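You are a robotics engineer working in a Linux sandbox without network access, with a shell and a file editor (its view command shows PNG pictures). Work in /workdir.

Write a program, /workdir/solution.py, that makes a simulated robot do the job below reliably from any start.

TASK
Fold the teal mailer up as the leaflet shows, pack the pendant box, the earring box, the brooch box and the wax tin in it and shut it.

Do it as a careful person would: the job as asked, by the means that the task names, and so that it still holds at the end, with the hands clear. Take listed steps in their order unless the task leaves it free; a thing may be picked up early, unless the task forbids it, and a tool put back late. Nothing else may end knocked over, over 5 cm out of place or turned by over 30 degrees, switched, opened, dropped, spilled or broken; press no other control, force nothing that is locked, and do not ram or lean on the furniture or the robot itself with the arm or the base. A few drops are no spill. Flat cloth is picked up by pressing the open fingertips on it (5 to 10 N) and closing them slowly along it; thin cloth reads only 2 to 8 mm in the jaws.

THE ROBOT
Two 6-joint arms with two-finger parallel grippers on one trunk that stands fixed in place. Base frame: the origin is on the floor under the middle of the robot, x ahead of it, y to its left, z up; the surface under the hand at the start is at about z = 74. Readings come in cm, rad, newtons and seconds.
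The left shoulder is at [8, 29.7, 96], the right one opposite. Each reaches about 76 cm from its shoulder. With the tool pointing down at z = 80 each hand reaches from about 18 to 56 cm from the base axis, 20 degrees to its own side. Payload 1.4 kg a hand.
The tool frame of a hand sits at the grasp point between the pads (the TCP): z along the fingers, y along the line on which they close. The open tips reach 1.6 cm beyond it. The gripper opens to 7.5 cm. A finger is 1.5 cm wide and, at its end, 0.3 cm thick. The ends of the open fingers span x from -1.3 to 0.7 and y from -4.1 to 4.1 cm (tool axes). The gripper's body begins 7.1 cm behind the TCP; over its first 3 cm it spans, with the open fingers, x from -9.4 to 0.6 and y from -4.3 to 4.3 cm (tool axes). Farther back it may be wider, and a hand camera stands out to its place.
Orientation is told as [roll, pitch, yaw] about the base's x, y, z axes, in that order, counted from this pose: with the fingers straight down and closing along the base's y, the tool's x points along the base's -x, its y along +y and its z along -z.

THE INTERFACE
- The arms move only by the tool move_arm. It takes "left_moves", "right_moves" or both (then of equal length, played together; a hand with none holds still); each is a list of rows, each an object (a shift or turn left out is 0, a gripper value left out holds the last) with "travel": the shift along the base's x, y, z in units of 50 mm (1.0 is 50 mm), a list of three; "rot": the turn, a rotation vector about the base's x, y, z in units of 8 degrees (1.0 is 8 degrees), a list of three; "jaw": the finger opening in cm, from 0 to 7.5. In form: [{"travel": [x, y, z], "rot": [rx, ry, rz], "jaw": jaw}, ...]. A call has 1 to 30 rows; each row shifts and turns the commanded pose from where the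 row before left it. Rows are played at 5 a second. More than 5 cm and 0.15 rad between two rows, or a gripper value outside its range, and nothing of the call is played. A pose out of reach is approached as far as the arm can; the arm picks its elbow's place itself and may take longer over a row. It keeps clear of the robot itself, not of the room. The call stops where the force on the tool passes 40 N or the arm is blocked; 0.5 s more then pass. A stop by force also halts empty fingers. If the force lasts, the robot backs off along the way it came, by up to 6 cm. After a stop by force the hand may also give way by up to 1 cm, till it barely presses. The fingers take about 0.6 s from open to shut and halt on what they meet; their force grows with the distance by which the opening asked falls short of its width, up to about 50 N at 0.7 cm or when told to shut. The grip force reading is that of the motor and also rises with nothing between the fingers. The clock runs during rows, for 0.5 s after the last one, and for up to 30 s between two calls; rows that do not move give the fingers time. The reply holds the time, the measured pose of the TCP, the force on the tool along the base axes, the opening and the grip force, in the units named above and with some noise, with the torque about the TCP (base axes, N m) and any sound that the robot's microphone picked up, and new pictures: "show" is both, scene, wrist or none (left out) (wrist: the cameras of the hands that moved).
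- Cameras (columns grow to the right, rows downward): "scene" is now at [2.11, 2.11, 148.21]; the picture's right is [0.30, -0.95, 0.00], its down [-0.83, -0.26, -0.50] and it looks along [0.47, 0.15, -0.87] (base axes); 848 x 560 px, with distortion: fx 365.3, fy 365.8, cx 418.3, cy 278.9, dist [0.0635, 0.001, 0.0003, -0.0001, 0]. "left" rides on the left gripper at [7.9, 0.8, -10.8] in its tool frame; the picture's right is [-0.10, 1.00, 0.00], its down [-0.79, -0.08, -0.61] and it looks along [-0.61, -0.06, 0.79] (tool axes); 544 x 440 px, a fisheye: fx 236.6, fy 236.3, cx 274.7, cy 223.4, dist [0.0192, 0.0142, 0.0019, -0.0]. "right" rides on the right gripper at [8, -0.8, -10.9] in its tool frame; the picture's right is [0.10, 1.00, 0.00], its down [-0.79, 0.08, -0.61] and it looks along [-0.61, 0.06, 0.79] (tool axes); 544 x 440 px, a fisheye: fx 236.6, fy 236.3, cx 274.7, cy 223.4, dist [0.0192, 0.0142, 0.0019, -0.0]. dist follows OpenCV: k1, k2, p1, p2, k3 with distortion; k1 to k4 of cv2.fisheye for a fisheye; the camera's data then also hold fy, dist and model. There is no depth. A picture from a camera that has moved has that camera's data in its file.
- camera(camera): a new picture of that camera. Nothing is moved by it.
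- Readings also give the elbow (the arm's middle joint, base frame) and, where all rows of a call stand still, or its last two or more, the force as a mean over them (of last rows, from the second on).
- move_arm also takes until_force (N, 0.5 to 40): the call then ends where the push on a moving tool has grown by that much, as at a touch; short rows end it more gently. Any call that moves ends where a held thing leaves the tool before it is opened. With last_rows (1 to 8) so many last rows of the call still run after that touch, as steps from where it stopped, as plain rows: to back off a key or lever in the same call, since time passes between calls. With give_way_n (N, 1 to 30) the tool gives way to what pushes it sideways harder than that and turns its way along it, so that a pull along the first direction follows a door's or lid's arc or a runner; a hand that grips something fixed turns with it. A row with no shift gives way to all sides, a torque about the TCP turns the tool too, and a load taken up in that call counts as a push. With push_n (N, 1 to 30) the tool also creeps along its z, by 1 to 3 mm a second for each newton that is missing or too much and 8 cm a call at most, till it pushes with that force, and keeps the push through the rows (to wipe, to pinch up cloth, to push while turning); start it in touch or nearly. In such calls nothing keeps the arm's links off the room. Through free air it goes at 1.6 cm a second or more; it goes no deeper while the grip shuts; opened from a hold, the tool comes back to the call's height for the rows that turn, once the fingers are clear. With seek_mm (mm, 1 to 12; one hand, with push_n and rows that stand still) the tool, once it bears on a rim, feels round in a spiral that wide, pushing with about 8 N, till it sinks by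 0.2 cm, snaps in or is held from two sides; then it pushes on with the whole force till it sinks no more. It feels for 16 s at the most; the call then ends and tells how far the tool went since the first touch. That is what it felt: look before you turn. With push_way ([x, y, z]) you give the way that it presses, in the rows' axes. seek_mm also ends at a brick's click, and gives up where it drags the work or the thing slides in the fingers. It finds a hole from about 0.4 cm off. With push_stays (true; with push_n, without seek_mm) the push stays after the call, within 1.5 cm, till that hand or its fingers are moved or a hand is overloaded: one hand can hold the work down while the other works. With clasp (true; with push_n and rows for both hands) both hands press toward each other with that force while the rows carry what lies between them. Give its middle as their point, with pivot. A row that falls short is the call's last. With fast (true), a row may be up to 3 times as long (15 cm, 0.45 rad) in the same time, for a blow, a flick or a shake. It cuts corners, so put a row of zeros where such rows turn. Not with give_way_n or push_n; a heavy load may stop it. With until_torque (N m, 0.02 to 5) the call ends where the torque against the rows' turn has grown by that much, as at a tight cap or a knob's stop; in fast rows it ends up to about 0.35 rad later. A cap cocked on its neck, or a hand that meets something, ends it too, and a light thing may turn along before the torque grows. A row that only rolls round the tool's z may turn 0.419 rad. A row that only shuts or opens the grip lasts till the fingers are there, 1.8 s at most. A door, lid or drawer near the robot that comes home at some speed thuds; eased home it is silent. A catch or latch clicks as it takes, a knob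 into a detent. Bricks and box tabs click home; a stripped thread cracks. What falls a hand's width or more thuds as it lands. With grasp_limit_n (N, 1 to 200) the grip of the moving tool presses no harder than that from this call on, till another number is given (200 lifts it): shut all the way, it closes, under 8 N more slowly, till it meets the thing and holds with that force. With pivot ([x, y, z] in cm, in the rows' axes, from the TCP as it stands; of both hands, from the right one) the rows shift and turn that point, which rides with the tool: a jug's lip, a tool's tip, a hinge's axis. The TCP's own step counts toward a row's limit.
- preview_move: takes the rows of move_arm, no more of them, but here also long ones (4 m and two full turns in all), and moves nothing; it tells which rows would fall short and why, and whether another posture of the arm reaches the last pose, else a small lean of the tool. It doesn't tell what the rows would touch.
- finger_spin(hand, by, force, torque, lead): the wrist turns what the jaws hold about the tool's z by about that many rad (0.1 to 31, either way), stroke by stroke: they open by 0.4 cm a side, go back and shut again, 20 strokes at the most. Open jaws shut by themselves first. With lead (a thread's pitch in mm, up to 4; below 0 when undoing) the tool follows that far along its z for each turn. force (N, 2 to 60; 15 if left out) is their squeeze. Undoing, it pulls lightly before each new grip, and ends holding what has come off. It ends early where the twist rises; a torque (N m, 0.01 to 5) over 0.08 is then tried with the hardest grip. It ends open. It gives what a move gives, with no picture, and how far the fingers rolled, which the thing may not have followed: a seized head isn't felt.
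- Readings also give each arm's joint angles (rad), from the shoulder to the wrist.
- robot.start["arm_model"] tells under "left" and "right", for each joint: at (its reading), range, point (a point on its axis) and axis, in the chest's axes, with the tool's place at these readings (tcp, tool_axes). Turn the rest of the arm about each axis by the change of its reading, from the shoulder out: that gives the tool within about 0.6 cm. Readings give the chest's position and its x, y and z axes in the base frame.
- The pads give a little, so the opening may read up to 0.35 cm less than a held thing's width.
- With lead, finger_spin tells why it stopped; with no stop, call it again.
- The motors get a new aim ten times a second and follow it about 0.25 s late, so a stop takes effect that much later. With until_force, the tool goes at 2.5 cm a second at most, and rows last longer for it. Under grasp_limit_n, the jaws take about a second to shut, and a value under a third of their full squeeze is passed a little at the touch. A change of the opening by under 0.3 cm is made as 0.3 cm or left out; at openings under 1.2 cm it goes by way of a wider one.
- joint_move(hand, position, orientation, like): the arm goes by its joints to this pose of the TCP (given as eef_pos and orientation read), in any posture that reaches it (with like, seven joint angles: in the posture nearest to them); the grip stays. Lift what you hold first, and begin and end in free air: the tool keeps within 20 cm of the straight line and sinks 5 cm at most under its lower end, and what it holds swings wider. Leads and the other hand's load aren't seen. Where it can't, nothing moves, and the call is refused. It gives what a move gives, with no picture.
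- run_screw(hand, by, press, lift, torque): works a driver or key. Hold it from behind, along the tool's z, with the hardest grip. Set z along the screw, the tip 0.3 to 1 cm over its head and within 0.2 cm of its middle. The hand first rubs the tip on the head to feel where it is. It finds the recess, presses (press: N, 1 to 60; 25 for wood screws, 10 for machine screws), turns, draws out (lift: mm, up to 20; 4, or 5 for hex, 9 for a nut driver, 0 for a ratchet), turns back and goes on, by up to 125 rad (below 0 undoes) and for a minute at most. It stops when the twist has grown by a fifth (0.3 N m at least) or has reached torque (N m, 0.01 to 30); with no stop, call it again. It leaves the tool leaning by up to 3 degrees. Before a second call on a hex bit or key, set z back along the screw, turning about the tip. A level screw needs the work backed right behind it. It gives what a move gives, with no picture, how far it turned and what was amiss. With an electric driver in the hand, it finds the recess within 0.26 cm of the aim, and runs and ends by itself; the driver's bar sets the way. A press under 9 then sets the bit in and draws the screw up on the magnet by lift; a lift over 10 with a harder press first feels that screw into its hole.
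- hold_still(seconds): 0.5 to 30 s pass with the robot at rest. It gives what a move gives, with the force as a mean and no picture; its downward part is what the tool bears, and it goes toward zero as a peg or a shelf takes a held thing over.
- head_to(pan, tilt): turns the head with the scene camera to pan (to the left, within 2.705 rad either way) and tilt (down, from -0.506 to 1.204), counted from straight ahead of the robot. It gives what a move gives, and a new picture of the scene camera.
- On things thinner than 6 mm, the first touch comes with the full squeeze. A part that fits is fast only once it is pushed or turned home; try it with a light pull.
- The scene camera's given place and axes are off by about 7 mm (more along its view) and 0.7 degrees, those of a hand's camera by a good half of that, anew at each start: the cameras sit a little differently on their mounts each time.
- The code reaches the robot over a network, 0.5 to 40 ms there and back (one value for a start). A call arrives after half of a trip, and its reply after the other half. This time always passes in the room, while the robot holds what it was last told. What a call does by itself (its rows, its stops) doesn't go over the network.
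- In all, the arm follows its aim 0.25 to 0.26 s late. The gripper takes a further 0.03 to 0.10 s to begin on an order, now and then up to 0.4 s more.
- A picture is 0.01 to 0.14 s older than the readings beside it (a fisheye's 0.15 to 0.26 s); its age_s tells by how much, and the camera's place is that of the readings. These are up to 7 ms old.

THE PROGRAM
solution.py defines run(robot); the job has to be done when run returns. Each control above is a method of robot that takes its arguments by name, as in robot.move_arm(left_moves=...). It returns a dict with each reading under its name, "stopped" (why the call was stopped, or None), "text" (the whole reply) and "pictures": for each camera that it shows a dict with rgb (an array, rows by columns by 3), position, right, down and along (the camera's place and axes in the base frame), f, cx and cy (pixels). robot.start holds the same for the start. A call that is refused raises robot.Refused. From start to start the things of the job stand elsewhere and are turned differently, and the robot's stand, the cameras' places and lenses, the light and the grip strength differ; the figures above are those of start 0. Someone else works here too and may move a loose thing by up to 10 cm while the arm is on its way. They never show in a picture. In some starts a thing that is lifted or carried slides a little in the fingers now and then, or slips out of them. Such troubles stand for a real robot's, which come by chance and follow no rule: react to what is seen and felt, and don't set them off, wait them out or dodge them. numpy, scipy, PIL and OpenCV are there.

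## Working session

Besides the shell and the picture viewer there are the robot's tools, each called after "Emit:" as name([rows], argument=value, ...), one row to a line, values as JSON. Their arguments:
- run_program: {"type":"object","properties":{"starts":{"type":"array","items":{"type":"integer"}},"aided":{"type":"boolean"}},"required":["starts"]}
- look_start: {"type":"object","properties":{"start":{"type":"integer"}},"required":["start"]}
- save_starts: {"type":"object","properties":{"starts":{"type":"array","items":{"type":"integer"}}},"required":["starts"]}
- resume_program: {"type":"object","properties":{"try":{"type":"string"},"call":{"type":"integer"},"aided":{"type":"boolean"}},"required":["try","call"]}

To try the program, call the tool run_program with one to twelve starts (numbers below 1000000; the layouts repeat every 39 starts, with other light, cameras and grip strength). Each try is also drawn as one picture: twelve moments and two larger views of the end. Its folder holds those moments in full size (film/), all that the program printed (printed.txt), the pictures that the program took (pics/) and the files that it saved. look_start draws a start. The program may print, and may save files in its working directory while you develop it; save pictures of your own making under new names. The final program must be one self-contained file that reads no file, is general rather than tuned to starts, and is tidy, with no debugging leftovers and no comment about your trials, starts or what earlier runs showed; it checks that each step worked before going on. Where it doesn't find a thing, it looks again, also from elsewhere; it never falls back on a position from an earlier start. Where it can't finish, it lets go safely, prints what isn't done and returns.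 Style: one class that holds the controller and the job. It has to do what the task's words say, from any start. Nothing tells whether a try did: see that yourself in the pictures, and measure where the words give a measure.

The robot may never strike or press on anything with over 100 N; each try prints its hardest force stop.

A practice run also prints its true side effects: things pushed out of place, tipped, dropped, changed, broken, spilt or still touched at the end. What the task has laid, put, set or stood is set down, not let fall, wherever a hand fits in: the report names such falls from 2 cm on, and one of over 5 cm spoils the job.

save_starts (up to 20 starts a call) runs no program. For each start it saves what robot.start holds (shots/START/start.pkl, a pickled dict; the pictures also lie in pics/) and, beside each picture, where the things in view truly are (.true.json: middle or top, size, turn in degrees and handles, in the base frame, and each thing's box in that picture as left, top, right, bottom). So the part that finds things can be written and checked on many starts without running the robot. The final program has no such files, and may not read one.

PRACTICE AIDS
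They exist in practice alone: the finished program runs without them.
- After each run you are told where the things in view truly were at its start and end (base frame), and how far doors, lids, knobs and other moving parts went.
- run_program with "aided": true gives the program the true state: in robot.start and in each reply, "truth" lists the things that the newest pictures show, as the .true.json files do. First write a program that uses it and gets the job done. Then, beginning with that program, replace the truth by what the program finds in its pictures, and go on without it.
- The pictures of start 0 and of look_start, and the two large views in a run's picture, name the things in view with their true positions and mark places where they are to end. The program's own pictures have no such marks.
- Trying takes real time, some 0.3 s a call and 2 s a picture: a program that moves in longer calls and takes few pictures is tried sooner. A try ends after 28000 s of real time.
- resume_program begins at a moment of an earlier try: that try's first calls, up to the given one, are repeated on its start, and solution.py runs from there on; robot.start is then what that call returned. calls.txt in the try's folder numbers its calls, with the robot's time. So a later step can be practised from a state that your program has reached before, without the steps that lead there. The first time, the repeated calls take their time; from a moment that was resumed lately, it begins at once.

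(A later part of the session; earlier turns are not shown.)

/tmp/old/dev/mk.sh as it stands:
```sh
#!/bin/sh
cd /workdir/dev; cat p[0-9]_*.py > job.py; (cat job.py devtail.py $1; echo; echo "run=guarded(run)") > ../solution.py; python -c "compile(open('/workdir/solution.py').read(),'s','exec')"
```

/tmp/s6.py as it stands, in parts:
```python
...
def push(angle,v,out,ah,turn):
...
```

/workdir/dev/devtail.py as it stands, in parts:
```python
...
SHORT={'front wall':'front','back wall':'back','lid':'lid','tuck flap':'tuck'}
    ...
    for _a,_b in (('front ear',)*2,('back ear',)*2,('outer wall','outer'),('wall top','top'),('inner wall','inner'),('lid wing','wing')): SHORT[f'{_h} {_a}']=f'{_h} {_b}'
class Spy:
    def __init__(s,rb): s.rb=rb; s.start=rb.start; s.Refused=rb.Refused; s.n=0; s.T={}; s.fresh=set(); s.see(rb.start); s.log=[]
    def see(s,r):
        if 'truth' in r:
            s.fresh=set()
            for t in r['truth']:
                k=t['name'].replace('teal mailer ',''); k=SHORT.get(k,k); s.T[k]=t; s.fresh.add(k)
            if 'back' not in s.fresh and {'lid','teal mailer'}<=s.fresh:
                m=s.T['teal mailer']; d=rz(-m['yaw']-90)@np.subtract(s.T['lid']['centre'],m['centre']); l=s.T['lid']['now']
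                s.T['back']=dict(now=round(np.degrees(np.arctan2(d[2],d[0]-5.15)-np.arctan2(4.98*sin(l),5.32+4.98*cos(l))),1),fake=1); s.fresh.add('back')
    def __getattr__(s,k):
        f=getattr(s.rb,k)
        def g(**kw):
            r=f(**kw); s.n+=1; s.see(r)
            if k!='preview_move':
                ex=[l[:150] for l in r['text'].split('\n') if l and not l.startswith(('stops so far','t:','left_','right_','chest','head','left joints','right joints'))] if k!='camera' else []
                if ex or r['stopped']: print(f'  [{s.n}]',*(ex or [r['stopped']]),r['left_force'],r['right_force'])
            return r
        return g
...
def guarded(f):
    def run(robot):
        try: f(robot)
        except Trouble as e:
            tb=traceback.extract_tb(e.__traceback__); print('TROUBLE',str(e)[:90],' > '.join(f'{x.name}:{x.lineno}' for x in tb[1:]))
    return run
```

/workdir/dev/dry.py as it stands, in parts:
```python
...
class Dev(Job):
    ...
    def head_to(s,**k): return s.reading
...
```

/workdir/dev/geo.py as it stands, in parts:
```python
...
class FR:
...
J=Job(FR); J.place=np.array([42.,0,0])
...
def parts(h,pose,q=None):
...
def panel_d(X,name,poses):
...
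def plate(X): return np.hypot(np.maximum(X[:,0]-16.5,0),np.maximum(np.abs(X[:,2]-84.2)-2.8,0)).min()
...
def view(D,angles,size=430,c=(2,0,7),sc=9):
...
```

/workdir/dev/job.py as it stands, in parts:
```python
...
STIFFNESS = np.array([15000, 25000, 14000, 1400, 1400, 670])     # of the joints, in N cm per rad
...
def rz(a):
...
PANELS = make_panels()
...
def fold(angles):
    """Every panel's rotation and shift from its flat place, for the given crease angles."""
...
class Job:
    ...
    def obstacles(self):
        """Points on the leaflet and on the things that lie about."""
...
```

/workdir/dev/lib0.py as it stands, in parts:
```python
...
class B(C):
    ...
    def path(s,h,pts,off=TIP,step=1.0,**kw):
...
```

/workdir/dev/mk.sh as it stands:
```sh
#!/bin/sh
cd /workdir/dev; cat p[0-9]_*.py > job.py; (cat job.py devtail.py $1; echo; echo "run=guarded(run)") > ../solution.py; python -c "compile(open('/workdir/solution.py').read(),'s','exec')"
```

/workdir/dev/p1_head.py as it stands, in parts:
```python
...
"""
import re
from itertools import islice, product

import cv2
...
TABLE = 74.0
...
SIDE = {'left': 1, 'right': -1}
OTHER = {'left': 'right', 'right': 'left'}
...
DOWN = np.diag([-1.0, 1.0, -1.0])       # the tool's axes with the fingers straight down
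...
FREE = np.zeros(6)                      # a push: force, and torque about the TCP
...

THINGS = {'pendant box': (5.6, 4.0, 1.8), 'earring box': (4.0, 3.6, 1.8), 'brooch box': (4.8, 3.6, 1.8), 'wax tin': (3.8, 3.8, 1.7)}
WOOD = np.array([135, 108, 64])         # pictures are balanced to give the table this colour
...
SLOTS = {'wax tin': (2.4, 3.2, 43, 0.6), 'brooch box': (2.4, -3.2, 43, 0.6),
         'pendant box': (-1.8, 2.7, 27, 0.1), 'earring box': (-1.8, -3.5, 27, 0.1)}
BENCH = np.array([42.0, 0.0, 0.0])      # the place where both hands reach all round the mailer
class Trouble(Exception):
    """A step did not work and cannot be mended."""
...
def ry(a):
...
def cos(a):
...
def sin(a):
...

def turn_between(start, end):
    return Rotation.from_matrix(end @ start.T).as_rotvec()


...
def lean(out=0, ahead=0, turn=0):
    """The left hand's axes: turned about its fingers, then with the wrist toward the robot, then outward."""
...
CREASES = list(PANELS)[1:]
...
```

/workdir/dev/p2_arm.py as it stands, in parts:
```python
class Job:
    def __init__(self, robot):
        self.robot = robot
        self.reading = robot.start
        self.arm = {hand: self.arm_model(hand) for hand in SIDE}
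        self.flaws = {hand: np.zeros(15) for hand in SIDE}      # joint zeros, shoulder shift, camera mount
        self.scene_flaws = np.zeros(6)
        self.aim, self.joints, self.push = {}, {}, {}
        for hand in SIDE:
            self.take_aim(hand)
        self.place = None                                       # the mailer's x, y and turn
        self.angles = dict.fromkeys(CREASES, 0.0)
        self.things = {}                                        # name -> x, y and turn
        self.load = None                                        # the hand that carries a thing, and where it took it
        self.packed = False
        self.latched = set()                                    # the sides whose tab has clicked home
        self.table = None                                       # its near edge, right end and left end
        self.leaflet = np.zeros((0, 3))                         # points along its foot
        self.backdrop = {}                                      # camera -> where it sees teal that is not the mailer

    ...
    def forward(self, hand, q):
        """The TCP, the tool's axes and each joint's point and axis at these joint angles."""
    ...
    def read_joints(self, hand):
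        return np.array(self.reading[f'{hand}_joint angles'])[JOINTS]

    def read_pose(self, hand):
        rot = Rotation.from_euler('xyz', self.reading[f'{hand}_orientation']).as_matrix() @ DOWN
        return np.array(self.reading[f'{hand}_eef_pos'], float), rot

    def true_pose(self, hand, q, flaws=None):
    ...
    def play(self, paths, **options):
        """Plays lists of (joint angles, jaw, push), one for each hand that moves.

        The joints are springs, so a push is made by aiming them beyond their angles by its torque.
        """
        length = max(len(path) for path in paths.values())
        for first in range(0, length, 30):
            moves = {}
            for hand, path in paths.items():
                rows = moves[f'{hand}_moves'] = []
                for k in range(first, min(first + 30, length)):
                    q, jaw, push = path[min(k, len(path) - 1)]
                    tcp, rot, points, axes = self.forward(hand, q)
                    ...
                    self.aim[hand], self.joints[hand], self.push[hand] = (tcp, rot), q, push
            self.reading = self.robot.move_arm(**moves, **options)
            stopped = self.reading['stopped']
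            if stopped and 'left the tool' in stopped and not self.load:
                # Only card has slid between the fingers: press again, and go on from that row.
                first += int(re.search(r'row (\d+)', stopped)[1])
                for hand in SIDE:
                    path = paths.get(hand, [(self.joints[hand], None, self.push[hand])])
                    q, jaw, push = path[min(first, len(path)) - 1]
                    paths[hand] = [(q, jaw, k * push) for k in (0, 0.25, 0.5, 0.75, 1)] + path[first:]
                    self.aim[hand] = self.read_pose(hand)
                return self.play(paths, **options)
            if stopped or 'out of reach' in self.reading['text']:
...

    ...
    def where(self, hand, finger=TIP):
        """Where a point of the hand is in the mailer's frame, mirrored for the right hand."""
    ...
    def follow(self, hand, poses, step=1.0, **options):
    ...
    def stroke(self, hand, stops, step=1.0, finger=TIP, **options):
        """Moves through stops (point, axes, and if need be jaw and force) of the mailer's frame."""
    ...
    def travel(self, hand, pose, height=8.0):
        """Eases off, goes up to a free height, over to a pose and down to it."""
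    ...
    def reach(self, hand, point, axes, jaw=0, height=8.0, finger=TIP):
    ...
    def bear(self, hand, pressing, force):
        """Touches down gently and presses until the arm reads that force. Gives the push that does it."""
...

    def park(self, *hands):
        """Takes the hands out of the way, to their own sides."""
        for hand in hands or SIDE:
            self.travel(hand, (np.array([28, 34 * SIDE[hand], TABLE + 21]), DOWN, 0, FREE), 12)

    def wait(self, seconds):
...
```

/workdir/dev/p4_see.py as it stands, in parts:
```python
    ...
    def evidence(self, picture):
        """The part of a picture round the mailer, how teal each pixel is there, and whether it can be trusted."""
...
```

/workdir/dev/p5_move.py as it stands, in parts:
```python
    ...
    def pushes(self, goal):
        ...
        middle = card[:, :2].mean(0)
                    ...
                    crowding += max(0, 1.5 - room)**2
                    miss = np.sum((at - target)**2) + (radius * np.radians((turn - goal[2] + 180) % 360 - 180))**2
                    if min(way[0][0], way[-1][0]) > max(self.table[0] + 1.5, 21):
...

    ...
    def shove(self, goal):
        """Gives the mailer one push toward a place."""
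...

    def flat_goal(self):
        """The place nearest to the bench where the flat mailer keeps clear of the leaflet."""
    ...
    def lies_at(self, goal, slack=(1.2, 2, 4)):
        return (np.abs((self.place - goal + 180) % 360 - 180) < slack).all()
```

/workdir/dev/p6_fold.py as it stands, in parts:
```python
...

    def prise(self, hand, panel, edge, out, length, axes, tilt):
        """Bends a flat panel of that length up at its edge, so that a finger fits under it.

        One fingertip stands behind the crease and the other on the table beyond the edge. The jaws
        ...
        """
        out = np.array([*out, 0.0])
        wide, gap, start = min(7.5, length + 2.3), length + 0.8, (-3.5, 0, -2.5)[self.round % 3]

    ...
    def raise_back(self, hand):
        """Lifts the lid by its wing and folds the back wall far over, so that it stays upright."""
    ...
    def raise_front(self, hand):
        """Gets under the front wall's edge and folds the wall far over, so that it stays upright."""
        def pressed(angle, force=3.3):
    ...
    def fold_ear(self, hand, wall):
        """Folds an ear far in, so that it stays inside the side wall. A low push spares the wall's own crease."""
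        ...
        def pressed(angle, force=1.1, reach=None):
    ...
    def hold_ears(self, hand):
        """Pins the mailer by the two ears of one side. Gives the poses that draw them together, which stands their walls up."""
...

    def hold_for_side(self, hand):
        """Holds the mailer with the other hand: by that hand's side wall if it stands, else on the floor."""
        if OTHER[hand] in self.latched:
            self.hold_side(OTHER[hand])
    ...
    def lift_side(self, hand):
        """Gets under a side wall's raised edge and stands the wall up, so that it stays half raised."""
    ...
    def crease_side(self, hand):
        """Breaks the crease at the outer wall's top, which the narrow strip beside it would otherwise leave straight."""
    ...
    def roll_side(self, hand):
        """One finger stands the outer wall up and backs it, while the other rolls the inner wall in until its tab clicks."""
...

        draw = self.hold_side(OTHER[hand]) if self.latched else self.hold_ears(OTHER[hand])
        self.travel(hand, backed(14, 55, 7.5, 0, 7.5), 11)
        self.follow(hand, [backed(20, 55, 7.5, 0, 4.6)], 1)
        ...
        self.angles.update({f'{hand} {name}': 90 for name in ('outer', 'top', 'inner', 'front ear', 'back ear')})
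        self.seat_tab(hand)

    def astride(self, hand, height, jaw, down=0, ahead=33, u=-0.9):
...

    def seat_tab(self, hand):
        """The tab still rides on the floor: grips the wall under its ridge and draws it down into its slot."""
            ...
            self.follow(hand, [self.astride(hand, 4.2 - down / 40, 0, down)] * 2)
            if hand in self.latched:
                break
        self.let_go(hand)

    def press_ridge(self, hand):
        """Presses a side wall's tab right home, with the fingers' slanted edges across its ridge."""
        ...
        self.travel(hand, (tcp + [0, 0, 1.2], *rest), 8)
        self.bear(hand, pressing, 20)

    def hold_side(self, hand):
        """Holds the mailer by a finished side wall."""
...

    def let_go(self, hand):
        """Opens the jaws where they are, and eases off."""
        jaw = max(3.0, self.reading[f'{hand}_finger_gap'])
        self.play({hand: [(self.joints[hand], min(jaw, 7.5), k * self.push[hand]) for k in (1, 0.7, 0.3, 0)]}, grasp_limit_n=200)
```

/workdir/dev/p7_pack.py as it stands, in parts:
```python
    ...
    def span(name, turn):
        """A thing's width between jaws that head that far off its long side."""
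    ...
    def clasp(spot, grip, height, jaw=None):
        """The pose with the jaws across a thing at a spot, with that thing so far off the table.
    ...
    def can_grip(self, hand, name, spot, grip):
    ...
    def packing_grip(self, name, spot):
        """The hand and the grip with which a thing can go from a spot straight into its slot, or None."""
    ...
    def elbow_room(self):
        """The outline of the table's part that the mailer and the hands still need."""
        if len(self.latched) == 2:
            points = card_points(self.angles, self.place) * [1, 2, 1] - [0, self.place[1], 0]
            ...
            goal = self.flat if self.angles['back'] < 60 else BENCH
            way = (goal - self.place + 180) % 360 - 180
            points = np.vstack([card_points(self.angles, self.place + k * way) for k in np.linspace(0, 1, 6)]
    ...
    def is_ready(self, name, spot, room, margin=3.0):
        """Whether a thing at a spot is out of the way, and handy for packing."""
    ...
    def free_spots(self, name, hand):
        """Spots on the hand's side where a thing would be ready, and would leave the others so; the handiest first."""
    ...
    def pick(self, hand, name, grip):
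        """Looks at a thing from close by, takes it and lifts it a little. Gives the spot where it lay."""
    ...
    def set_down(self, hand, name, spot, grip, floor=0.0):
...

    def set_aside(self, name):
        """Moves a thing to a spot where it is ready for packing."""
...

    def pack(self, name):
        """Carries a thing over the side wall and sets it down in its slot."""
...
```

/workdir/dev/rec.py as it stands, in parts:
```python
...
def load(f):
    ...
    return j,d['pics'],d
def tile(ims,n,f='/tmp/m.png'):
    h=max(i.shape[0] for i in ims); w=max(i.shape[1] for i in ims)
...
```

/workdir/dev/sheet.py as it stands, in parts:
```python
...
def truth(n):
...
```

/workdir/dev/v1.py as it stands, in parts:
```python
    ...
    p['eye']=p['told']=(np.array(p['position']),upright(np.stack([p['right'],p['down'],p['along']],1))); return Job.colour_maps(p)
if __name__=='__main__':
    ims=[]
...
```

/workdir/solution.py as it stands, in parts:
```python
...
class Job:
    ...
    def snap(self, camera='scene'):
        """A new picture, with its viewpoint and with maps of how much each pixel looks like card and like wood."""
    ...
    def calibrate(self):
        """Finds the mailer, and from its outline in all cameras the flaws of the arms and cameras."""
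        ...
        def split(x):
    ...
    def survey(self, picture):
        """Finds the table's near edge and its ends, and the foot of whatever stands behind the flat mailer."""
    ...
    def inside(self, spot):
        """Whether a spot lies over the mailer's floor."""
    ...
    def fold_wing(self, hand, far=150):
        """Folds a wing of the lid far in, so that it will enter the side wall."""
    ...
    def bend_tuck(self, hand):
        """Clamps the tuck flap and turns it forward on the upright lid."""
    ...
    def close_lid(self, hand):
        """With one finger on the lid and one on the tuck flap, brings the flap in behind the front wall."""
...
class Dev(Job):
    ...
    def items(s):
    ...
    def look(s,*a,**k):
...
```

```bash
cd /workdir/dev; python - <<'E'
import re
def sub(f,a,b,n=1):
    s=open(f).read(); assert s.count(a)>=1,(f,a); open(f,'w').write(s.replace(a,b) if n==0 else s.replace(a,b,n))
sub('p1_head.py','import re\n','import re\nfrom collections import Counter\n')
sub('p2_arm.py','''        self.place = None                                       # the mailer's x, y and turn
''','''        self.mover = 'left'                                     # the hand that moved last
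        self.gripping = dict.fromkeys(SIDE, False)
        self.clicks = 0                                         # how many have been heard
        self.tries = Counter()                                  # step -> how often it was begun
        self.round = 0                                          # how often the present step was tried before
        self.place = None                                       # the mailer's x, y and turn
        self.flat = None                                        # the place where its first folds are made
''')
sub('p2_arm.py','''        self.latched = set()                                    # the sides whose tab has clicked home
''','''        self.pressed = set()                                    # the sides whose tab has been pressed home
''')
sub('p2_arm.py','''        length = max(len(path) for path in paths.values())
        for first in range(0, length, 30):
            moves = {}
''','''        length = max(len(path) for path in paths.values())
        self.mover = next(iter(paths))
        if 'grasp_limit_n' in options:
            self.gripping[self.mover] = options['grasp_limit_n'] < 200
        for first in range(0, length, 30):
            moves, before = {}, (dict(self.aim), dict(self.joints), dict(self.push))
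''')
sub('p2_arm.py','''            self.reading = self.robot.move_arm(**moves, **options)
            stopped = self.reading['stopped']
            if stopped and 'left the tool' in stopped and not self.load:
''','''            try:
                self.reading = self.robot.move_arm(**moves, **options)
            except self.robot.Refused as refusal:
                self.aim, self.joints, self.push = before
                raise Trouble(f'a move was refused ({refusal})') from None
            self.clicks += 'heard: click' in self.reading['text']
            stopped = self.reading['stopped']
            if stopped and 'left the tool' in stopped and self.load:
                self.load = None
            elif stopped and 'left the tool' in stopped:
''')
sub('p2_arm.py','''    def park(self, *hands):
        """Takes the hands out of the way, to their own sides."""
        for hand in hands or SIDE:
            self.travel(hand, (np.array([28, 34 * SIDE[hand], TABLE + 21]), DOWN, 0, FREE), 12)
''','''    def let_go(self, hand):
        """Opens the jaws where they are, and eases off."""
        jaw = np.clip(self.reading[f'{hand}_finger_gap'] + 0.8, 3, 7.5)
        self.play({hand: [(self.joints[hand], jaw, k * self.push[hand]) for k in (1, 0.7, 0.3, 0)]}, grasp_limit_n=200)

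    def park(self, hand):
        """Takes a hand out of the way, to its own side."""
        tcp = np.array([28, 34 * SIDE[hand], TABLE + 21])
        if self.gripping[hand]:
            self.let_go(hand)
        if np.linalg.norm(self.true_pose(hand, self.joints[hand])[0] - tcp) > 0.1:
            self.travel(hand, (tcp, DOWN, 0, FREE), 12)
''')
s=open('p6_fold.py').read(); s=s[:s.index('\n    def let_go')]; open('p6_fold.py','w').write(s)
sub('p6_fold.py','if OTHER[hand] in self.latched:','if self.stands(OTHER[hand]):')
sub('p6_fold.py','''        draw = self.hold_side(OTHER[hand]) if self.latched else self.hold_ears(OTHER[hand])
''','''        clicks = self.clicks
        self.pressed.discard(hand)
        draw = self.hold_side(OTHER[hand]) if self.stands(OTHER[hand]) else self.hold_ears(OTHER[hand])
''')
sub('p6_fold.py','        self.seat_tab(hand)\n','        self.seat_tab(hand, clicks)\n')
sub('p6_fold.py','def seat_tab(self, hand):','def seat_tab(self, hand, clicks):')
sub('p6_fold.py','''            if hand in self.latched:
                break
        self.let_go(hand)
''','''            if self.clicks > clicks:
                break
''')
sub('p6_fold.py','''        self.bear(hand, pressing, 20)
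''','''        self.bear(hand, pressing, 20)
        self.pressed.add(hand)
''')
sub('p6_fold.py','''    def hold_for_side(self, hand):''','''    def stands(self, hand):
        """Whether a side wall stands, with its inner wall rolled in."""
        outer, top, inner = (self.angles[f'{hand} {name}'] for name in ('outer', 'top', 'inner'))
        return outer > 78 and outer + top + inner > 240

    def hold_for_side(self, hand):''')
sub('p7_pack.py','if len(self.latched) == 2:','if all(map(self.stands, SIDE)):')
s=open('p7_pack.py').read(); a=s.index('    def set_aside'); b=s.index('    def pack(')
s=s[:a]+'''    def ways_aside(self, name):
        """Hands and grips that can take a thing to a spot where it is ready for packing, and those spots."""
        spot = self.things[name]
        for hand in sorted(SIDE, key=lambda hand: -SIDE[hand] * spot[1]):
            away = spot[:2] - self.arm[hand]['point'][0][:2]
            ahead = np.degrees(np.arctan2(away[1], away[0])) - spot[2]
            turns = (ahead + np.array([0, -30, 30, -60, 60, -90, 90]) if name == 'wax tin'
                     else sorted((0, 90, 180, 270), key=lambda turn: -cos(turn - ahead)))
            grips = [(turn + twist, pitch, 0)
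                     for twist, turn, pitch in product((0, -10, 10, -20, 20), turns, (20, 30, 10, 38, 0, 44, 49))]
            grips = list(islice((grip for grip in grips if self.can_grip(hand, name, spot, grip)), 6))
            for goal, grip, swing in product(islice(self.free_spots(name, hand), 6), grips, (0, -35, 35, 180, 145, 215)):
                goal = np.r_[goal[:2], swing - grip[0] if name == 'wax tin' else swing + 90]
                if (abs(wrap(goal[2] - spot[2])) < 140 and abs(wrap(goal[2] + grip[0])) < 95
                        and self.packing_grip(name, goal) and self.can_grip(hand, name, goal, grip)):
                    yield hand, grip, goal

    def set_aside(self, names):
        """Moves the first of these things that a hand can move."""
        for name in names:
            for hand, grip, goal in self.ways_aside(name):
                self.pick(hand, name, grip)
                self.follow(hand, [self.clasp(goal, grip, 2.8)], 2)
                return self.set_down(hand, name, goal, grip)
        raise Trouble(f'no hand can move the {names[0]}')

'''+s[b:]
open('p7_pack.py','w').write(s)
sub('p7_pack.py','way = (goal - self.place + 180) % 360 - 180','way = wrap(goal - self.place)')
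sub('p5_move.py','np.radians((turn - goal[2] + 180) % 360 - 180)','np.radians(wrap(turn - goal[2]))')
sub('p5_move.py','np.abs((self.place - goal + 180) % 360 - 180)','np.abs(wrap(self.place - goal))')
sub('p1_head.py','def turn_between(','def wrap(a):\n    return (a + 180) % 360 - 180\n\n\ndef turn_between(')
sub('p5_move.py','''    def flat_goal(self):''','''    def drag(self, goal):
        """Takes the mailer by its standing front wall and draws it to a place."""
        def gripped(jaw):
            wall = self.angles['front']
            return [-5.15 - 3.4 * cos(wall), 2.8, 0.15 + 3.4 * sin(wall)], ry(wall - 90) @ lean(12, 0, -90), jaw

        hand, finger = 'left' if self.place[1] > goal[1] else 'right', np.array([0.7, 0, 1.6])
        self.reach(hand, *gripped(3), 9, finger)
        self.stroke(hand, [gripped(0)] * 6, 1, finger, grasp_limit_n=25)
        self.place = goal.copy()
        self.stroke(hand, [gripped(0)], 0.6, finger)

    def flat_goal(self):''')
open('p9_main.py','w').write('''
    # ---- the job ----

    def steps(self):
        """The steps in their order: what is to be done, whether it is, how often it may be tried, and how."""
        angles = self.angles
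        if not self.packed:
            yield 'find the things', len(self.things) == len(THINGS), 6, self.search
            room = self.elbow_room()
            astray = [name for name, spot in self.things.items() if not (self.inside(spot) or self.is_ready(name, spot, room))]
            yield 'lay the things ready', not astray, 16, lambda: self.set_aside(astray)
        if angles['back'] < 20:
            yield 'bring the mailer within reach', self.lies_at(self.flat), 40, lambda: self.shove(self.flat)
            yield 'prise up the front wall', angles['front'] > 8, 5, lambda: self.prise('right', 'front')
            yield 'prise up the lid', angles['left wing'] > 9, 5, lambda: self.prise('left', 'left wing')
        yield 'raise the back wall', angles['back'] > 68, 4, lambda: self.raise_back('left')
        if angles['front'] < 60:
            yield 'push the mailer into place', self.lies_at(BENCH), 20, lambda: self.shove(BENCH)
        yield 'raise the front wall', angles['front'] > 68, 4, lambda: self.raise_front('left')
        if angles['lid'] < 50:
            yield 'draw the mailer into place', self.lies_at(BENCH), 25, lambda: self.drag(BENCH)
        for hand, wall in product(SIDE, ('back', 'front')):
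            ear = f'{hand} {wall} ear'
            yield f'fold the {ear} in', self.stands(hand) or angles[ear] > 70, 4, lambda: self.fold_ear(hand, wall)
        for hand in SIDE:
            outer, top, inner = (angles[f'{hand} {name}'] for name in ('outer', 'top', 'inner'))
            yield f'prise up the {hand} wall', 2 * outer + top + inner > 5.5, 5, lambda: self.prise(hand, f'{hand} inner')
            yield f'lift the {hand} wall', outer > 27, 4, lambda: self.lift_side(hand)
            yield f'crease the {hand} wall', top > 30, 4, lambda: self.crease_side(hand)
            yield f'roll the {hand} wall in', self.stands(hand), 4, lambda: self.roll_side(hand)
            yield f'press the {hand} tab home', hand in self.pressed, 4, lambda: self.press_ridge(hand)
        if not self.packed:
            for name in SLOTS:
                yield f'pack the {name}', self.inside(self.things[name]), 5, lambda: self.pack(name)
            self.packed = True
        if angles['lid'] < 50:
            for hand in SIDE:
                yield f'fold the {hand} wing in', angles[f'{hand} wing'] > 75, 4, lambda: self.fold_wing(hand)
            yield 'bend the tuck flap', angles['tuck'] > 35, 4, lambda: self.bend_tuck('left')
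        yield 'shut the lid', angles['lid'] > 86, 4, lambda: self.close_lid('left')

    def withdraw(self):
        """Puts back what is still carried, lets go and parks the hands."""
        for _ in range(3):
            try:
                if self.load:
                    self.travel(*self.load, 7)
                    self.load = None
                for hand in self.mover, OTHER[self.mover]:
                    self.park(hand)
                return
            except Trouble:
                continue
        raise Trouble('the hands cannot get clear')

    def set_up(self):
        """Finds the flat mailer, the flaws of the arms and the cameras, and the free part of the table."""
        for pan, tilt in ((0, 1.05), (0, 1.05), (0.25, 0.95), (-0.25, 0.95)):
            self.reading = self.robot.head_to(pan=pan, tilt=tilt)
            self.withdraw()
            if self.calibrate():
                self.survey(self.snap())
                self.flat = self.flat_goal()
                return self.look()
        raise Trouble('it is not in sight')

    def attempt(self, what, action):
        """Tries a step once, and looks at what has come of it."""
        self.round = self.tries[what]
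        self.tries[what] += 1
        try:
            action()
        except Trouble as trouble:
            print(f'While trying to {what}: {trouble}.')
        self.withdraw()
        self.look()

    def run(self):
        what = 'find the flat mailer'
        try:
            if self.flat is None:
                self.set_up()
            while step := next((step for step in self.steps() if not step[1]), None):
                what, _, limit, action = step
                if self.tries[what] >= limit:
                    raise Trouble(f'{limit} tries have failed')
                self.attempt(what, action)
        except Trouble as trouble:
            print(f'Not done: {what}, and all that follows it ({trouble}).')
            with suppress(Trouble):
                self.withdraw()
        else:
            print('The mailer is folded, packed and shut.')


def run(robot):
    Job(robot).run()
''')
sub('p1_head.py','from itertools','from contextlib import suppress\nfrom itertools')
sub('p6_fold.py','''    def prise(self, hand, panel, edge, out, length, axes, tilt):
        """Bends a flat panel of that length up at its edge, so that a finger fits under it.
''','''    def prise(self, hand, panel):
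        """Bends a flat panel up at its edge, so that a finger fits under it.
''')
sub('p6_fold.py','''        out = np.array([*out, 0.0])
''','''        edge, out, length, posture, tilt = EDGES[panel.split()[-1]]
        out, axes = np.array([*out, 0.0]), lean(*posture)
''')
sub('p1_head.py','THINGS = {','''# Where panels are prised up: a point on the edge, the way out, the panel's length, the hand's lean and how far it rocks.
EDGES = {'front': ((-10.5, 4), (-1, 0), 5.35, (15, 0, -90), 29), 'wing': ((16.3, 12.13), (0, 1), 4.5, (0, 35, 0), 24),
         'inner': ((-2.5, 19.97), (0, 1), 5.0, (0, 20, 0), 30)}

THINGS = {''')
E
grep -n 'latched\|self.park()' p*.py; grep -n 'prise' /workdir/runs/04[0-9]_start33/solution.py | grep -v 'def ' | cut -c1-250 | tail -4; grep -h 'heard' /workdir/runs/0[56]*/printed.txt | head -5
```

```text
/workdir/runs/045_start33/solution.py:897:            held=j.prise(h,*a,start); j.angles[name]=13; j.park(h); j.sync()
/workdir/runs/045_start33/solution.py:899:    prise(R,'front',(-10.5,4),(-1,0),5.35,lean(15,0,-90),29)
/workdir/runs/045_start33/solution.py:900:    prise(L,'left wing',(16.3,12.13),(0,1),4.5,lean(0,35,0),24)
/workdir/runs/045_start33/solution.py:903:    for h in SIDE: prise(h,h+' inner',(-2.5,19.97),(0,1),5.0,lean(0,20,0),30)
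  [232] heard: click [-2.0, 0.3, 16.5] [-0.1, -2.4, 11.5]
  [231] heard: click [-2.0, -0.2, 17.6] [1.9, -0.8, -1.0]
  [284] heard: click [-0.9, 0.4, -1.0] [-3.9, -0.2, 17.6]
```

```bash
cd /workdir/dev; sed -n 895,912p /workdir/runs/045_start33/solution.py | cut -c1-200; sed -i 's/return self.play(paths, \*\*options)/return self.play(paths)/' p2_arm.py
python - <<'E'
s=open('devtail.py').read()
a=s.index('class Spy'); head=s[:a]
new='''LOGF=open('log.txt','w',buffering=1)
def log(*a): print(*a,file=LOGF)
short=lambda k:k.replace('left ','L').replace('right ','R').replace(' ear','E')
class Spy:
    def __init__(s,rb): s.rb=rb; s.start=rb.start; s.Refused=rb.Refused; s.n=0; s.T={}; s.fresh=set(); s.see(rb.start)
    def see(s,r):
        if 'truth' in r:
            s.fresh=set()
            for t in r['truth']:
                k=t['name'].replace('teal mailer ',''); k=SHORT.get(k,k); s.T[k]=t; s.fresh.add(k)
            if 'back' not in s.fresh and {'lid','teal mailer'}<=s.fresh:
                m=s.T['teal mailer']; d=rz(-m['yaw']-90)@np.subtract(s.T['lid']['centre'],m['centre']); l=s.T['lid']['now']
                s.T['back']=dict(now=round(np.degrees(np.arctan2(d[2],d[0]-5.15)-np.arctan2(4.98*sin(l),5.32+4.98*cos(l))),1),fake=1); s.fresh.add('back')
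    def __getattr__(s,k):
        f=getattr(s.rb,k)
        def g(**kw):
            r=f(**kw); s.n+=1; s.see(r)
            ex=[l[:150] for l in r['text'].split('\\n') if l and not l.startswith(('stops so far','t:','left_','right_','chest','head','left joints','right joints'))] if k!='camera' else []
            if ex or r['stopped']:
                st=[x.name for x in traceback.extract_stack() if x.name not in('g','play','follow','stroke','<lambda>','attempt','run')]
                log(f'  [{s.n}]',st[-1],*(ex or [r['stopped']]),r['left_force'],r['right_force'])
            return r
        return g
class Dev(Job):
    trust=False; trace=False; stop_at=None
    def __init__(s,robot,state=None):
        spy=Spy(robot); Job.__init__(s,spy); s.k=0; s.last={}
        if state:
            d=pickle.load(open('/workdir/runs/'+state+'.pkl','rb')); spy.n=d.pop('n'); spy.T.update(d.pop('T',{})); s.__dict__.update(d)
    def state(s):
        d={k:v for k,v in s.__dict__.items() if k not in('robot','fit','pics','union','trust','trace','stop_at') and not callable(v)}; d['n']=s.robot.n; d['T']=dict(s.robot.T)
        d['reading']={k:v for k,v in s.reading.items() if k not in('pictures','truth')}; return d
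    def save(s,name): pickle.dump(s.state(),open(name+'.pkl','wb'))
    def A(s,*names):
        T=s.robot.T; return ' '.join(f"{short(k)}={T[k]['now']}" for k in names if k in s.robot.fresh)
    def tplace(s,fresh=None):
        T=s.robot.T; fresh=fresh or s.robot.fresh; m=T['teal mailer']; ang={k:T[k]['now'] for k in PANELS if k in T and 'now' in T[k]}; poses=fold(ang)
        A=[[0,0]];B=[m['centre'][:2]]
        C={'front':(-7.82,0),'back':(7.81,0),'lid':(15.45,0),'tuck':(22.76,0),**{f'{h} {n}':(u,v*g) for h,g in SIDE.items() for n,u,v in(('outer',0,11.48),('top',0,14.47),('inner',0,17.4))}}
        for k,c in C.items():
            if k in fresh and 'fake' not in T[k] and PANELS[k][0] in fresh|{'floor'}: A.append((poses[k][0]@[*c,.15]+poses[k][1])[:2]); B.append(T[k]['centre'][:2])
        A=np.array(A);B=np.array(B); a=A-A.mean(0); b=B-B.mean(0)
        yaw=np.degrees(np.arctan2((a[:,0]*b[:,1]-a[:,1]*b[:,0]).sum(),(a*b).sum())) if len(A)>2 else m['yaw']+90
        return np.r_[m['centre'][:2],yaw]
    def note(s,h):
        if s.trace==2: Job.snap(s)
        T=s.robot.T; seen=s.__dict__.setdefault('seen',{})
        ch=[k for k in PANELS if k in s.robot.fresh and 'now' in T[k] and abs(T[k]['now']-seen.get(k,0))>1.5]
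        for k in ch: seen[k]=T[k]['now']
        pl=()
        if 'teal mailer' in T:
            m=T['teal mailer']; pl=(*m['centre'][:2],m['yaw']+90); old=s.__dict__.get('pl',(0,0,0)); pl=s.__dict__.update(pl=pl) or pl if np.abs(np.subtract(pl,old)*[1,1,.15]).max()>.25 else ()
        st=[x for x in traceback.extract_stack() if x.name not in('note','play','follow','stroke','sweep','reach')][-1]
        log(f"    [{s.robot.n}] {st.name[:9]} {h[0]} {s.where(h).round(1)} g{s.reading[h+'_finger_gap']:.1f}/{s.reading[h+'_gripper_force']:.0f} F{np.round(s.reading[h+'_force'])}",s.A(*ch),*pl)
    def snap(s,cam='scene'):
        p=Job.snap(s,cam); s.__dict__.setdefault('pics',[]).append(p); s.__dict__.setdefault('union',set()).update(s.robot.fresh); s.pics=s.pics[-3:]
        return p
    def pack_pics(s,pics): return [{k:(cv2.imencode('.png',v)[1] if k=='rgb' else v) for k,v in p.items() if k not in('teal','wood','card','balanced')} for p in pics]
    def find_thing(s,p,name,near=(50,0),within=60):
        r=Job.find_thing(s,p,name,near,within)
        if within<60:
            t=s.robot.T.get(name); tr=None if t is None else np.r_[t['centre'][:2],t['yaw']]+s.off
            pickle.dump(dict(s.state(),pics=s.pack_pics([p]),name=name,near=near,got=r,true=tr),open(f'pick{s.k:02}.pkl','wb'))
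            log('  wrist',name,'was',near.round(1),'got',r if r is None else r.round(1),'true',tr if tr is None else tr.round(1))
        return r
    def look(s):
        s.union=set(); before=s.state(); before.update(place=s.place.copy(),angles=dict(s.angles),backdrop=dict(s.backdrop)); t=time.process_time(); err=None
        if s.trust==2:
            s.wait(0.5); [s.evidence(s.snap(c)) for c in('scene',*SIDE)]; s.misfit=0
        else:
            try: Job.look(s)
            except Trouble as e: err=e
        T=s.robot.T; U=s.union; tr={k:T[k]['now'] for k in CREASES if k in U}; tp=None; o=''
        if 'teal mailer' in U:
            tp=s.tplace(U)
            if 'off' not in s.__dict__: s.off=wrap(s.place-tp)
            tp=tp+s.off; o=f' err {wrap(s.place-tp).round(1)}'
        things={k:np.r_[T[k]['centre'][:2],T[k]['yaw']]+s.off for k in THINGS if k in U}
        rec=dict(before,pics=s.pack_pics(s.pics),true_angles=tr,true_place=tp,true_things=things,T=dict(T),got=(s.place.copy(),dict(s.angles),dict(s.things)))
        pickle.dump(rec,open(f'rec{s.k:02}.pkl','wb'))
        ch=[k for k in CREASES if abs(tr.get(k,s.angles[k])-s.last.get(k,0))>2.5]
        for k in ch: s.last[k]=tr.get(k,s.angles[k])
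        o+=' | '+' '.join(f'{short(k)}={s.last[k]:.0f}'+'?'*(k not in tr) for k in ch)
        if s.trust!=2:
            bad=[f'{short(k)} {s.angles[k]:.0f}/{tr[k]:.0f}' for k in tr if abs(tr[k]-s.angles[k])>5]
            if not s.packed:
                bad+=[f'{k[:4]} none' for k in THINGS if k not in s.things]
                bad+=[f'{k[:4]} {d.round(1)}' for k in things if k in s.things for d in [np.r_[(s.things[k]-things[k])[:2],((s.things[k]-things[k])[2]+90)%180-90 if k!='wax tin' else 0]] if (np.abs(d)>[.6,.6,8]).any()]
            if bad: o+=' | BAD '+', '.join(bad)
            o+=f' | fit {s.misfit:.3f} cpu {time.process_time()-t:.0f}'+(' FAILED' if err else '')
        if s.trust:
            s.place=tp; s.angles={**before['angles'],**tr}; s.things.update(things)
        elif err: raise err
        s.save(f's{s.k:02}')
        log(f'   [{s.robot.n}] t{s.reading["t"]:.0f} P{s.place.round(1)}'+o)
    def attempt(s,what,action):
        if s.stop_at and s.stop_at in what: raise Trouble('stop here')
        s.k+=1; log(f'{s.k} {what}'+f' #{s.tries[what]}'*(s.tries[what]>0))
        def act():
            try: action()
            except Trouble as e:
                log('  TROUBLE',str(e)[:110],' > '.join(f'{x.name}:{x.lineno}' for x in traceback.extract_tb(e.__traceback__)[2:5])); raise
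        Job.attempt(s,what,act)
    def play(s,paths,**o):
        try: Job.play(s,paths,**o)
        finally:
            if s.trace and s.place is not None: s.note(next(iter(paths)))

def guarded(f):
    def run(robot):
        try: f(robot)
        except Trouble as e:
            tb=traceback.extract_tb(e.__traceback__); print('TROUBLE',str(e)[:90],' > '.join(f'{x.name}:{x.lineno}' for x in tb[1:]))
    return run
'''
open('devtail.py','w').write(head+new)
E
cat > dry.py <<'E'
# offline dry run of the whole job on a layout:  python dry.py N [fine]
import sys,pickle,time,traceback,numpy as np
sys.path.insert(0,'/workdir/dev')
import geo; from geo import *
import job, sheet
class Dry(Job):
    fine=False; verbose=True; drift=0
    def __init__(s,n=None):
        Job.__init__(s,FR); s.reading=dict(s.reading); s.jaw={h:0 for h in SIDE}; s.robot=s; s.start=FR.start; s.worst={}; s.rows=0; s.rng=np.random.default_rng(n); s.lines=[]; s.troubles=0
        s.table=(15,-48,59); s.leaflet=np.array([(85,y,74) for y in range(-37,38)],float); s.place=BENCH.copy()
        if n is not None:
            s.table,s.leaflet,s.place,s.things=pickle.load(open('/workdir/dev/layouts.pkl','rb'))[n]; s.flat=s.flat_goal()
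    def note(s,key,v,lim):
        if v<lim and v<s.worst.get(key,(9,))[0]:
            fr=[f for f in traceback.extract_stack() if f.filename.endswith('job.py') and f.name not in('play','stroke','travel','reach','follow','sweep','run','attempt','<lambda>')]
            s.worst[key]=(v,f'{fr[-1].name[:8]}:{fr[-1].lineno}' if fr else '')
    def play(s,paths,**o):
        geo.J.place=s.place; n=max(len(p) for p in paths.values()); poses=fold(s.angles); cache={}; s.rows+=n+2.5; s.mover=next(iter(paths))
        if 'grasp_limit_n' in o: s.gripping[s.mover]=o['grasp_limit_n']<200
        for k in range(n):
            for h,p in paths.items():
                q,jaw,s.push[h]=p[min(k,len(p)-1)]; s.joints[h]=q; s.jaw[h]=s.jaw[h] if jaw is None else jaw
                t,R,pts,axes=s.forward(h,q); pu=s.push[h]; t,R=s.forward(h,q+(np.cross(axes,t-pts)@pu[:3]+axes@pu[3:])/STIFFNESS)[:2]
                if np.linalg.norm(t-s.aim[h][0])>4.9 or np.linalg.norm(turn_between(s.aim[h][1],R))>.149: s.note('ROW '+h,-1,0)
                s.aim[h]=(t,R); r=s.arm[h]['range']; s.note(h[0]+' spare*10',10*min((q-r[:,0]).min(),(r[:,1]-q).min()),s.__dict__.get('spare_lim',.3))
            if not s.fine or k%max(1,n//6) and k!=n-1: continue
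            D={}
            for h in SIDE:
                if h in paths or h not in cache: cache[h]=parts(h,(*s.true_pose(h,s.joints[h]),s.jaw[h]))[0]
                D[h]=cache[h]
            t={b:cKDTree(v) for b,v in D['right'].items()}
            c=min((t[b].query(D['left'][a][::3],distance_upper_bound=4)[0].min(),a,b) for a in D['left'] for b in t); s.note(f'LR {c[1]}/{c[2]}',c[0],2.0)
            held=s.__dict__.get('held'); ob=cKDTree(s.obstacles(held)); s.D=D
            for h in paths:
                for p in('fA','fB','body','cam','wrist','fore'):
                    X=D[h][p]; nm=p if p not in('fA','fB') else 'fing'
                    if nm!='fing': s.note(f'{h[0]} {p}/table',X[:,2].min()-TABLE,1.0)
                    s.note(f'{h[0]} {nm}/plate',plate(X),1.5); s.note(f'{h[0]} {nm}/obst',ob.query(X[::2],distance_upper_bound=3)[0].min(),.5 if nm=='fing' else 1.5)
                    if s.fine>1 or nm!='fing':
                        for pn in PANELS:
                            if pn!='floor' and (abs(poses[pn][0][2,2])<.95 or nm!='fing'): s.note(f'{h[0]} {nm}/{pn}',panel_d(X[::2],pn,poses).min(),.2 if nm=='fing' else .5)
        for h in SIDE:
            t,R=s.forward(h,s.joints[h])[:2]; s.reading[h+'_eef_pos']=t; s.reading[h+'_orientation']=Rotation.from_matrix(R@DOWN).as_euler('xyz'); s.reading[h+'_joint angles']=np.insert(s.joints[h],2,0)
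            s.reading[h+'_finger_gap']=s.jaw[h] if not s.gripping[h] else s.__dict__.get('width',6.1); s.reading[h+'_force']=-1.3*s.push[h][:3]
    def pick(s,h,name,grip): s.width=s.span(name,grip[0]); s.held=name; s.info+=f' {h[0]} {name[:4]} {s.things[name].round()} g{np.round(grip)}'; return Job.pick(s,h,name,grip)
    def set_down(s,h,name,spot,*a): s.info+=f' -> {spot.round()}'; Job.set_down(s,h,name,spot,*a); s.width=6.1
    def find_thing(s,p,name,*a): return s.things[name].copy()
    def wait(s,t): s.rows+=5*t
    def snap(s,*a): pass
    def look(s):
        if s.drift and s.__dict__.get('what','').split()[0] not in('draw','push','bring','lay','pack'): s.place=s.place+s.rng.normal(size=3)*[.6,.6,1.5]*s.drift
    def attempt(s,what,action):
        s.worst={}; s.info=''; s.what=what; s.held=None; t=time.process_time()
        def act():
            try: action()
            except Trouble as e: s.info+=f' TROUBLE {e} '+' > '.join(f'{x.name}:{x.lineno}' for x in traceback.extract_tb(e.__traceback__)[2:4]); s.troubles+=1
        Job.attempt(s,what,act); t=time.process_time()-t
        l=f"{what}{s.info} {s.place.round(1) if 'mailer' in what else ''}"+(f' cpu {t:.0f}' if t>8 and not s.fine else '')+' '.join(f' {a} {v[0]:.1f}@{v[1]};' for a,v in s.worst.items())
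        s.lines.append((l,bool(s.worst) or 'TROUBLE' in l or ' cpu ' in l))
        if s.verbose: print(l)
    def draw(s,f='/tmp/m.png'): cv2.imwrite(f,view(s.D,s.angles)[...,::-1])
if __name__=='__main__':
    j=Dry(int(sys.argv[1])); j.fine=int(sys.argv[2]) if len(sys.argv)>2 else 0; j.park('left'); j.park('right'); j.run(); print('sim s',j.rows/5)
E
cat v1.py | head -20; cat v3.py
```

```text
    def prise(h,name,*a):
        for start in (-3.5,0,-2.5):
            held=j.prise(h,*a,start); j.angles[name]=13; j.park(h); j.sync()
            if held or j.angles[name]>10: break
    prise(R,'front',(-10.5,4),(-1,0),5.35,lean(15,0,-90),29)
    prise(L,'left wing',(16.3,12.13),(0,1),4.5,lean(0,35,0),24)
    j.raise_back(L); j.park(); j.sync(); j.say('back')
    j.shove(np.array([41.5,0,0])); j.say('shoved'); j.save('back')
    for h in SIDE: prise(h,h+' inner',(-2.5,19.97),(0,1),5.0,lean(0,20,0),30)
    j.say('chains')
    j.raise_front(L); j.park(); j.sync(); j.say('front'); j.save('front')
    for h in SIDE:
        j.hold_down(OTHER[h],-.3,3,lean(42,4,-90),20,8)
        j.fold_ear(h,'back')
        j.fold_ear(h,'front'); j.park(); j.sync()
    j.say('ears'); j.save('ears'); j.looky=True
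    for h,Z,F in ((L,0,1.5),(R,-.4,2.2)):
        j.hold_down(OTHER[h],0,5,lean(25,8,-90),20,9)
from rec import *
import sheet
def first(n):
    st=pickle.load(open(f'/workdir/shots/{n}/start.pkl','rb')); p=dict(st['pictures']['scene'],camera='scene')
    p['eye']=p['told']=(np.array(p['position']),upright(np.stack([p['right'],p['down'],p['along']],1))); return Job.colour_maps(p)
if __name__=='__main__':
    ims=[]
    for n in range(39):
        p=first(n); im=plan(p,6,x=(42,16),y=(45,-45)).astype(np.float32); w=plan(p,6,x=(42,16),y=(45,-45),key='wood')>0.1
        L=np.log(im+1); L[~w]=np.nan
        prof=np.nanmedian(np.stack([L[...,1],L[...,0]-L[...,1],L[...,1]-L[...,2]],-1),1); prof-=np.nanmedian(prof[:40],0)
        out=np.zeros((156,210,3),np.uint8); out[:,:60]=np.clip(im[:,40:100]*1.2,0,255)
        for k,c,s in((0,(255,255,255),120),(1,(255,0,0),400),(2,(0,160,255),250)):
            ok=np.isfinite(prof[:,k]); cv2.polylines(out,[np.c_[135+s*prof[ok,k],np.nonzero(ok)[0]].astype(np.int32)],False,c)
        cv2.putText(out,str(n),(62,14),0,.5,(255,255,0),1); ims.append(out)
    tile(ims,8)
    # colours
    for k in list(THINGS)+['teal mailer','wood']:
        C=[]
        for n in (0,1,2,3,4,5,6,7,8,9,10,17):
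from rec import *
import time,sys
ims=[]; E={k:[] for k in THINGS}
for n in (0,1,2,3,4,5,6,7,8,9,10,17):
    j,P,d=load(f'062_start{n}/rec_parked'); _,V,_=load(f'062_start{n}/rec_views'); m=d['all']['teal mailer']
    F,O=frame([*m['centre'][:2],m['yaw']+90]); F2,O2=frame(j.place); j.survey(P[2]); im=plan(P[2],3,x=(100,15),y=(60,-60))
    px=lambda X:np.c_[(60-X[:,1])*3,(100-X[:,0])*3].astype(np.int32)
    cv2.polylines(im,[px(j.leaflet)],False,(255,0,0)); t=j.table; cv2.polylines(im,[px(np.array([[100,t[1]],[t[0],t[1]],[t[0],t[2]],[100,t[2]]]))],False,(0,0,255)); ims.append(im)
    o=f'{n} {np.array(t)}'; t0=time.time()
    for k in THINGS:
        T=d['all'][k]; c=F2@F.T@(np.array(T['centre'])-O)+O2; yaw=T['yaw']+j.place[2]-m['yaw']-90; s=j.find_thing(P[2],k)
        if s is None: o+=' NONE'; continue
        e=np.r_[s[:2]-c[:2],0 if k=='wax tin' else (s[2]-yaw+90)%180-90]; E[k].append(e); o+=f' {e.round(1)}'
    print(o,round(time.time()-t0,1))
tile(ims,4)
```

```bash
cd /workdir/dev; echo 'def run(robot): pass' > e0.py; ./mk.sh e0.py; cat > mklay.py <<'E'
from rec import *
import sheet,re
S="11 (71,20)(71.7,-25); 12 (78.3,15.7)(71.5,-23); 13 (64.3,11)(70,-30.7); 14 (64.3,38)(63.3,-4); 15 (73.3,26.7)(65,-15); 16 (68.3,16.7)(81,-23); 18 (78.3,25)(77.7,-17.7); 19 (74.3,31.7)(69.3,-10); 20 (72,16.3)(73.7,-25); 21 (64.3,31.7)(73,-8); 22 (66,19)(63.3,-24); 23 (61,16)(59,-26.7); 24 (70.7,21.3)(74.3,-20); 25 (72.7,3.3)(84,-37); 26 (70.7,28.3)(76.7,-13); 27 (66.7,26.7)(66.3,-14); 28 (65,25)(62.3,-16.7); 29 (68.3,20)(70.7,-21); 30 (66.7,1.7)(63.3,-40); 31 (71.7,21.7)(67.7,-20); 32 (64.3,22.3)(60,-18); 33 (74,25.7)(73,-16.7); 34 (82.3,4.3)(82.3,-37); 35 (64,14.3)(57.7,-27.7); 36 (73.3,27.3)(68.3,-13); 37 (76.7,18.3)(77.3,-23); 38 (63.3,20)(65,-21.7)"
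LF={int(t.split()[0]):[float(x) for x in re.findall(r'-?[\d.]+',t)[1:]] for t in S.split(';')}
near={12:29,25:29,18:33.3,34:34,37:27,16:24.7,**{k:23.5 for k in(11,13,19,20,24,26,27,29,33,36)}}
out={}
for n in range(39):
    T=sheet.truth(n); m=T['teal mailer']; place=np.r_[m['centre'][:2],wrap(m['yaw']+90)]
    if n in LF:
        a=LF[n]; ys=np.arange(-37.5,38,1.); xs=np.where((ys>a[3])&(ys<a[1]),np.interp(ys,[a[3],a[1]],[a[2],a[0]])-.5,98.5); leaf=np.c_[xs,ys,ys*0+74]; table=(near.get(n,18),-46,59)
    else:
        j,P,d=load(f'062_start{n}/rec_parked'); j.survey(P[2]); leaf,table=j.leaflet,j.table; T={**T,**d['all']}
    th={k:np.r_[T[k]['centre'][:2],T[k]['yaw']] for k in THINGS if k in T}
    if len(th)<4:
        import glob,json
        for f in glob.glob(f'/workdir/shots/{n}/**/*.true.json',recursive=True):
            d=json.load(open(f)); d=d if isinstance(d,list) else d.get('things',d)
            for t in d:
                if t['name'] in THINGS: th[t['name']]=np.r_[t['centre'][:2],t['yaw']]
    if len(th)<4: print(n,'missing',THINGS.keys()-th.keys())
    out[n]=(table,leaf,place,th)
pickle.dump(out,open('layouts.pkl','wb'))
E
python mklay.py; time python dry.py 33 1 2>&1 | cut -c1-260
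```

```text
lay the things ready r earr [ 59. -17. -66.] g[90 20  0] -> [ 38. -31. 270.] 
lay the things ready r broo [ 55. -24.  57.] g[270  20   0] -> [ 48. -31.  90.] 
lay the things ready l wax  [ 47.  20. -55.] g[41. 10.  0.] -> [ 50.  35. -41.] 
bring the mailer within reach [39.9  1.   6.4]
bring the mailer within reach [40.4  0.2  0.2]
prise up the front wall 
prise up the lid 
raise the back wall 
push the mailer into place [41.1  0.1 -4.5]
push the mailer into place [41.8 -0.   1.1]
raise the front wall 
fold the left back ear in  l cam/obst 1.3@fold_ear:1040;
fold the left front ear in 
fold the right back ear in  r cam/obst 1.2@fold_ear:1040;
fold the right front ear in 
prise up the left wall 
lift the left wall 
lay the things ready l pend [ 46.  27. -30.] g[ 0 20  0] -> [38. 31. 90.] 
crease the left wall 
roll the left wall in 
press the left tab home 
prise up the right wall 
lift the right wall 
crease the right wall 
roll the right wall in 
press the right tab home 
pack the wax tin l wax  [ 50.  35. -41.] g[41. 43.  1.] -> [ 44.   3. -40.]  l cam/obst 1.5@pick:1234;
pack the brooch box r broo [ 48. -31.  90.] g[-90.  43.   1.] -> [44. -3. 91.] 
pack the pendant box l pend [38. 31. 90.] g[-90.  27.   0.] -> [40.  3. 91.] 
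pack the earring box r earr [ 38. -31. 270.] g[90. 27.  0.] -> [ 40.  -4. -89.]  r fing/obst 0.5@set_down:1246;
fold the left wing in 
fold the right wing in 
bend the tuck flap 
shut the lid 
The mailer is folded, packed and shut.
sim s 823.8
real	1m9.326s
user	1m9.388s
sys	0m0.076s
```

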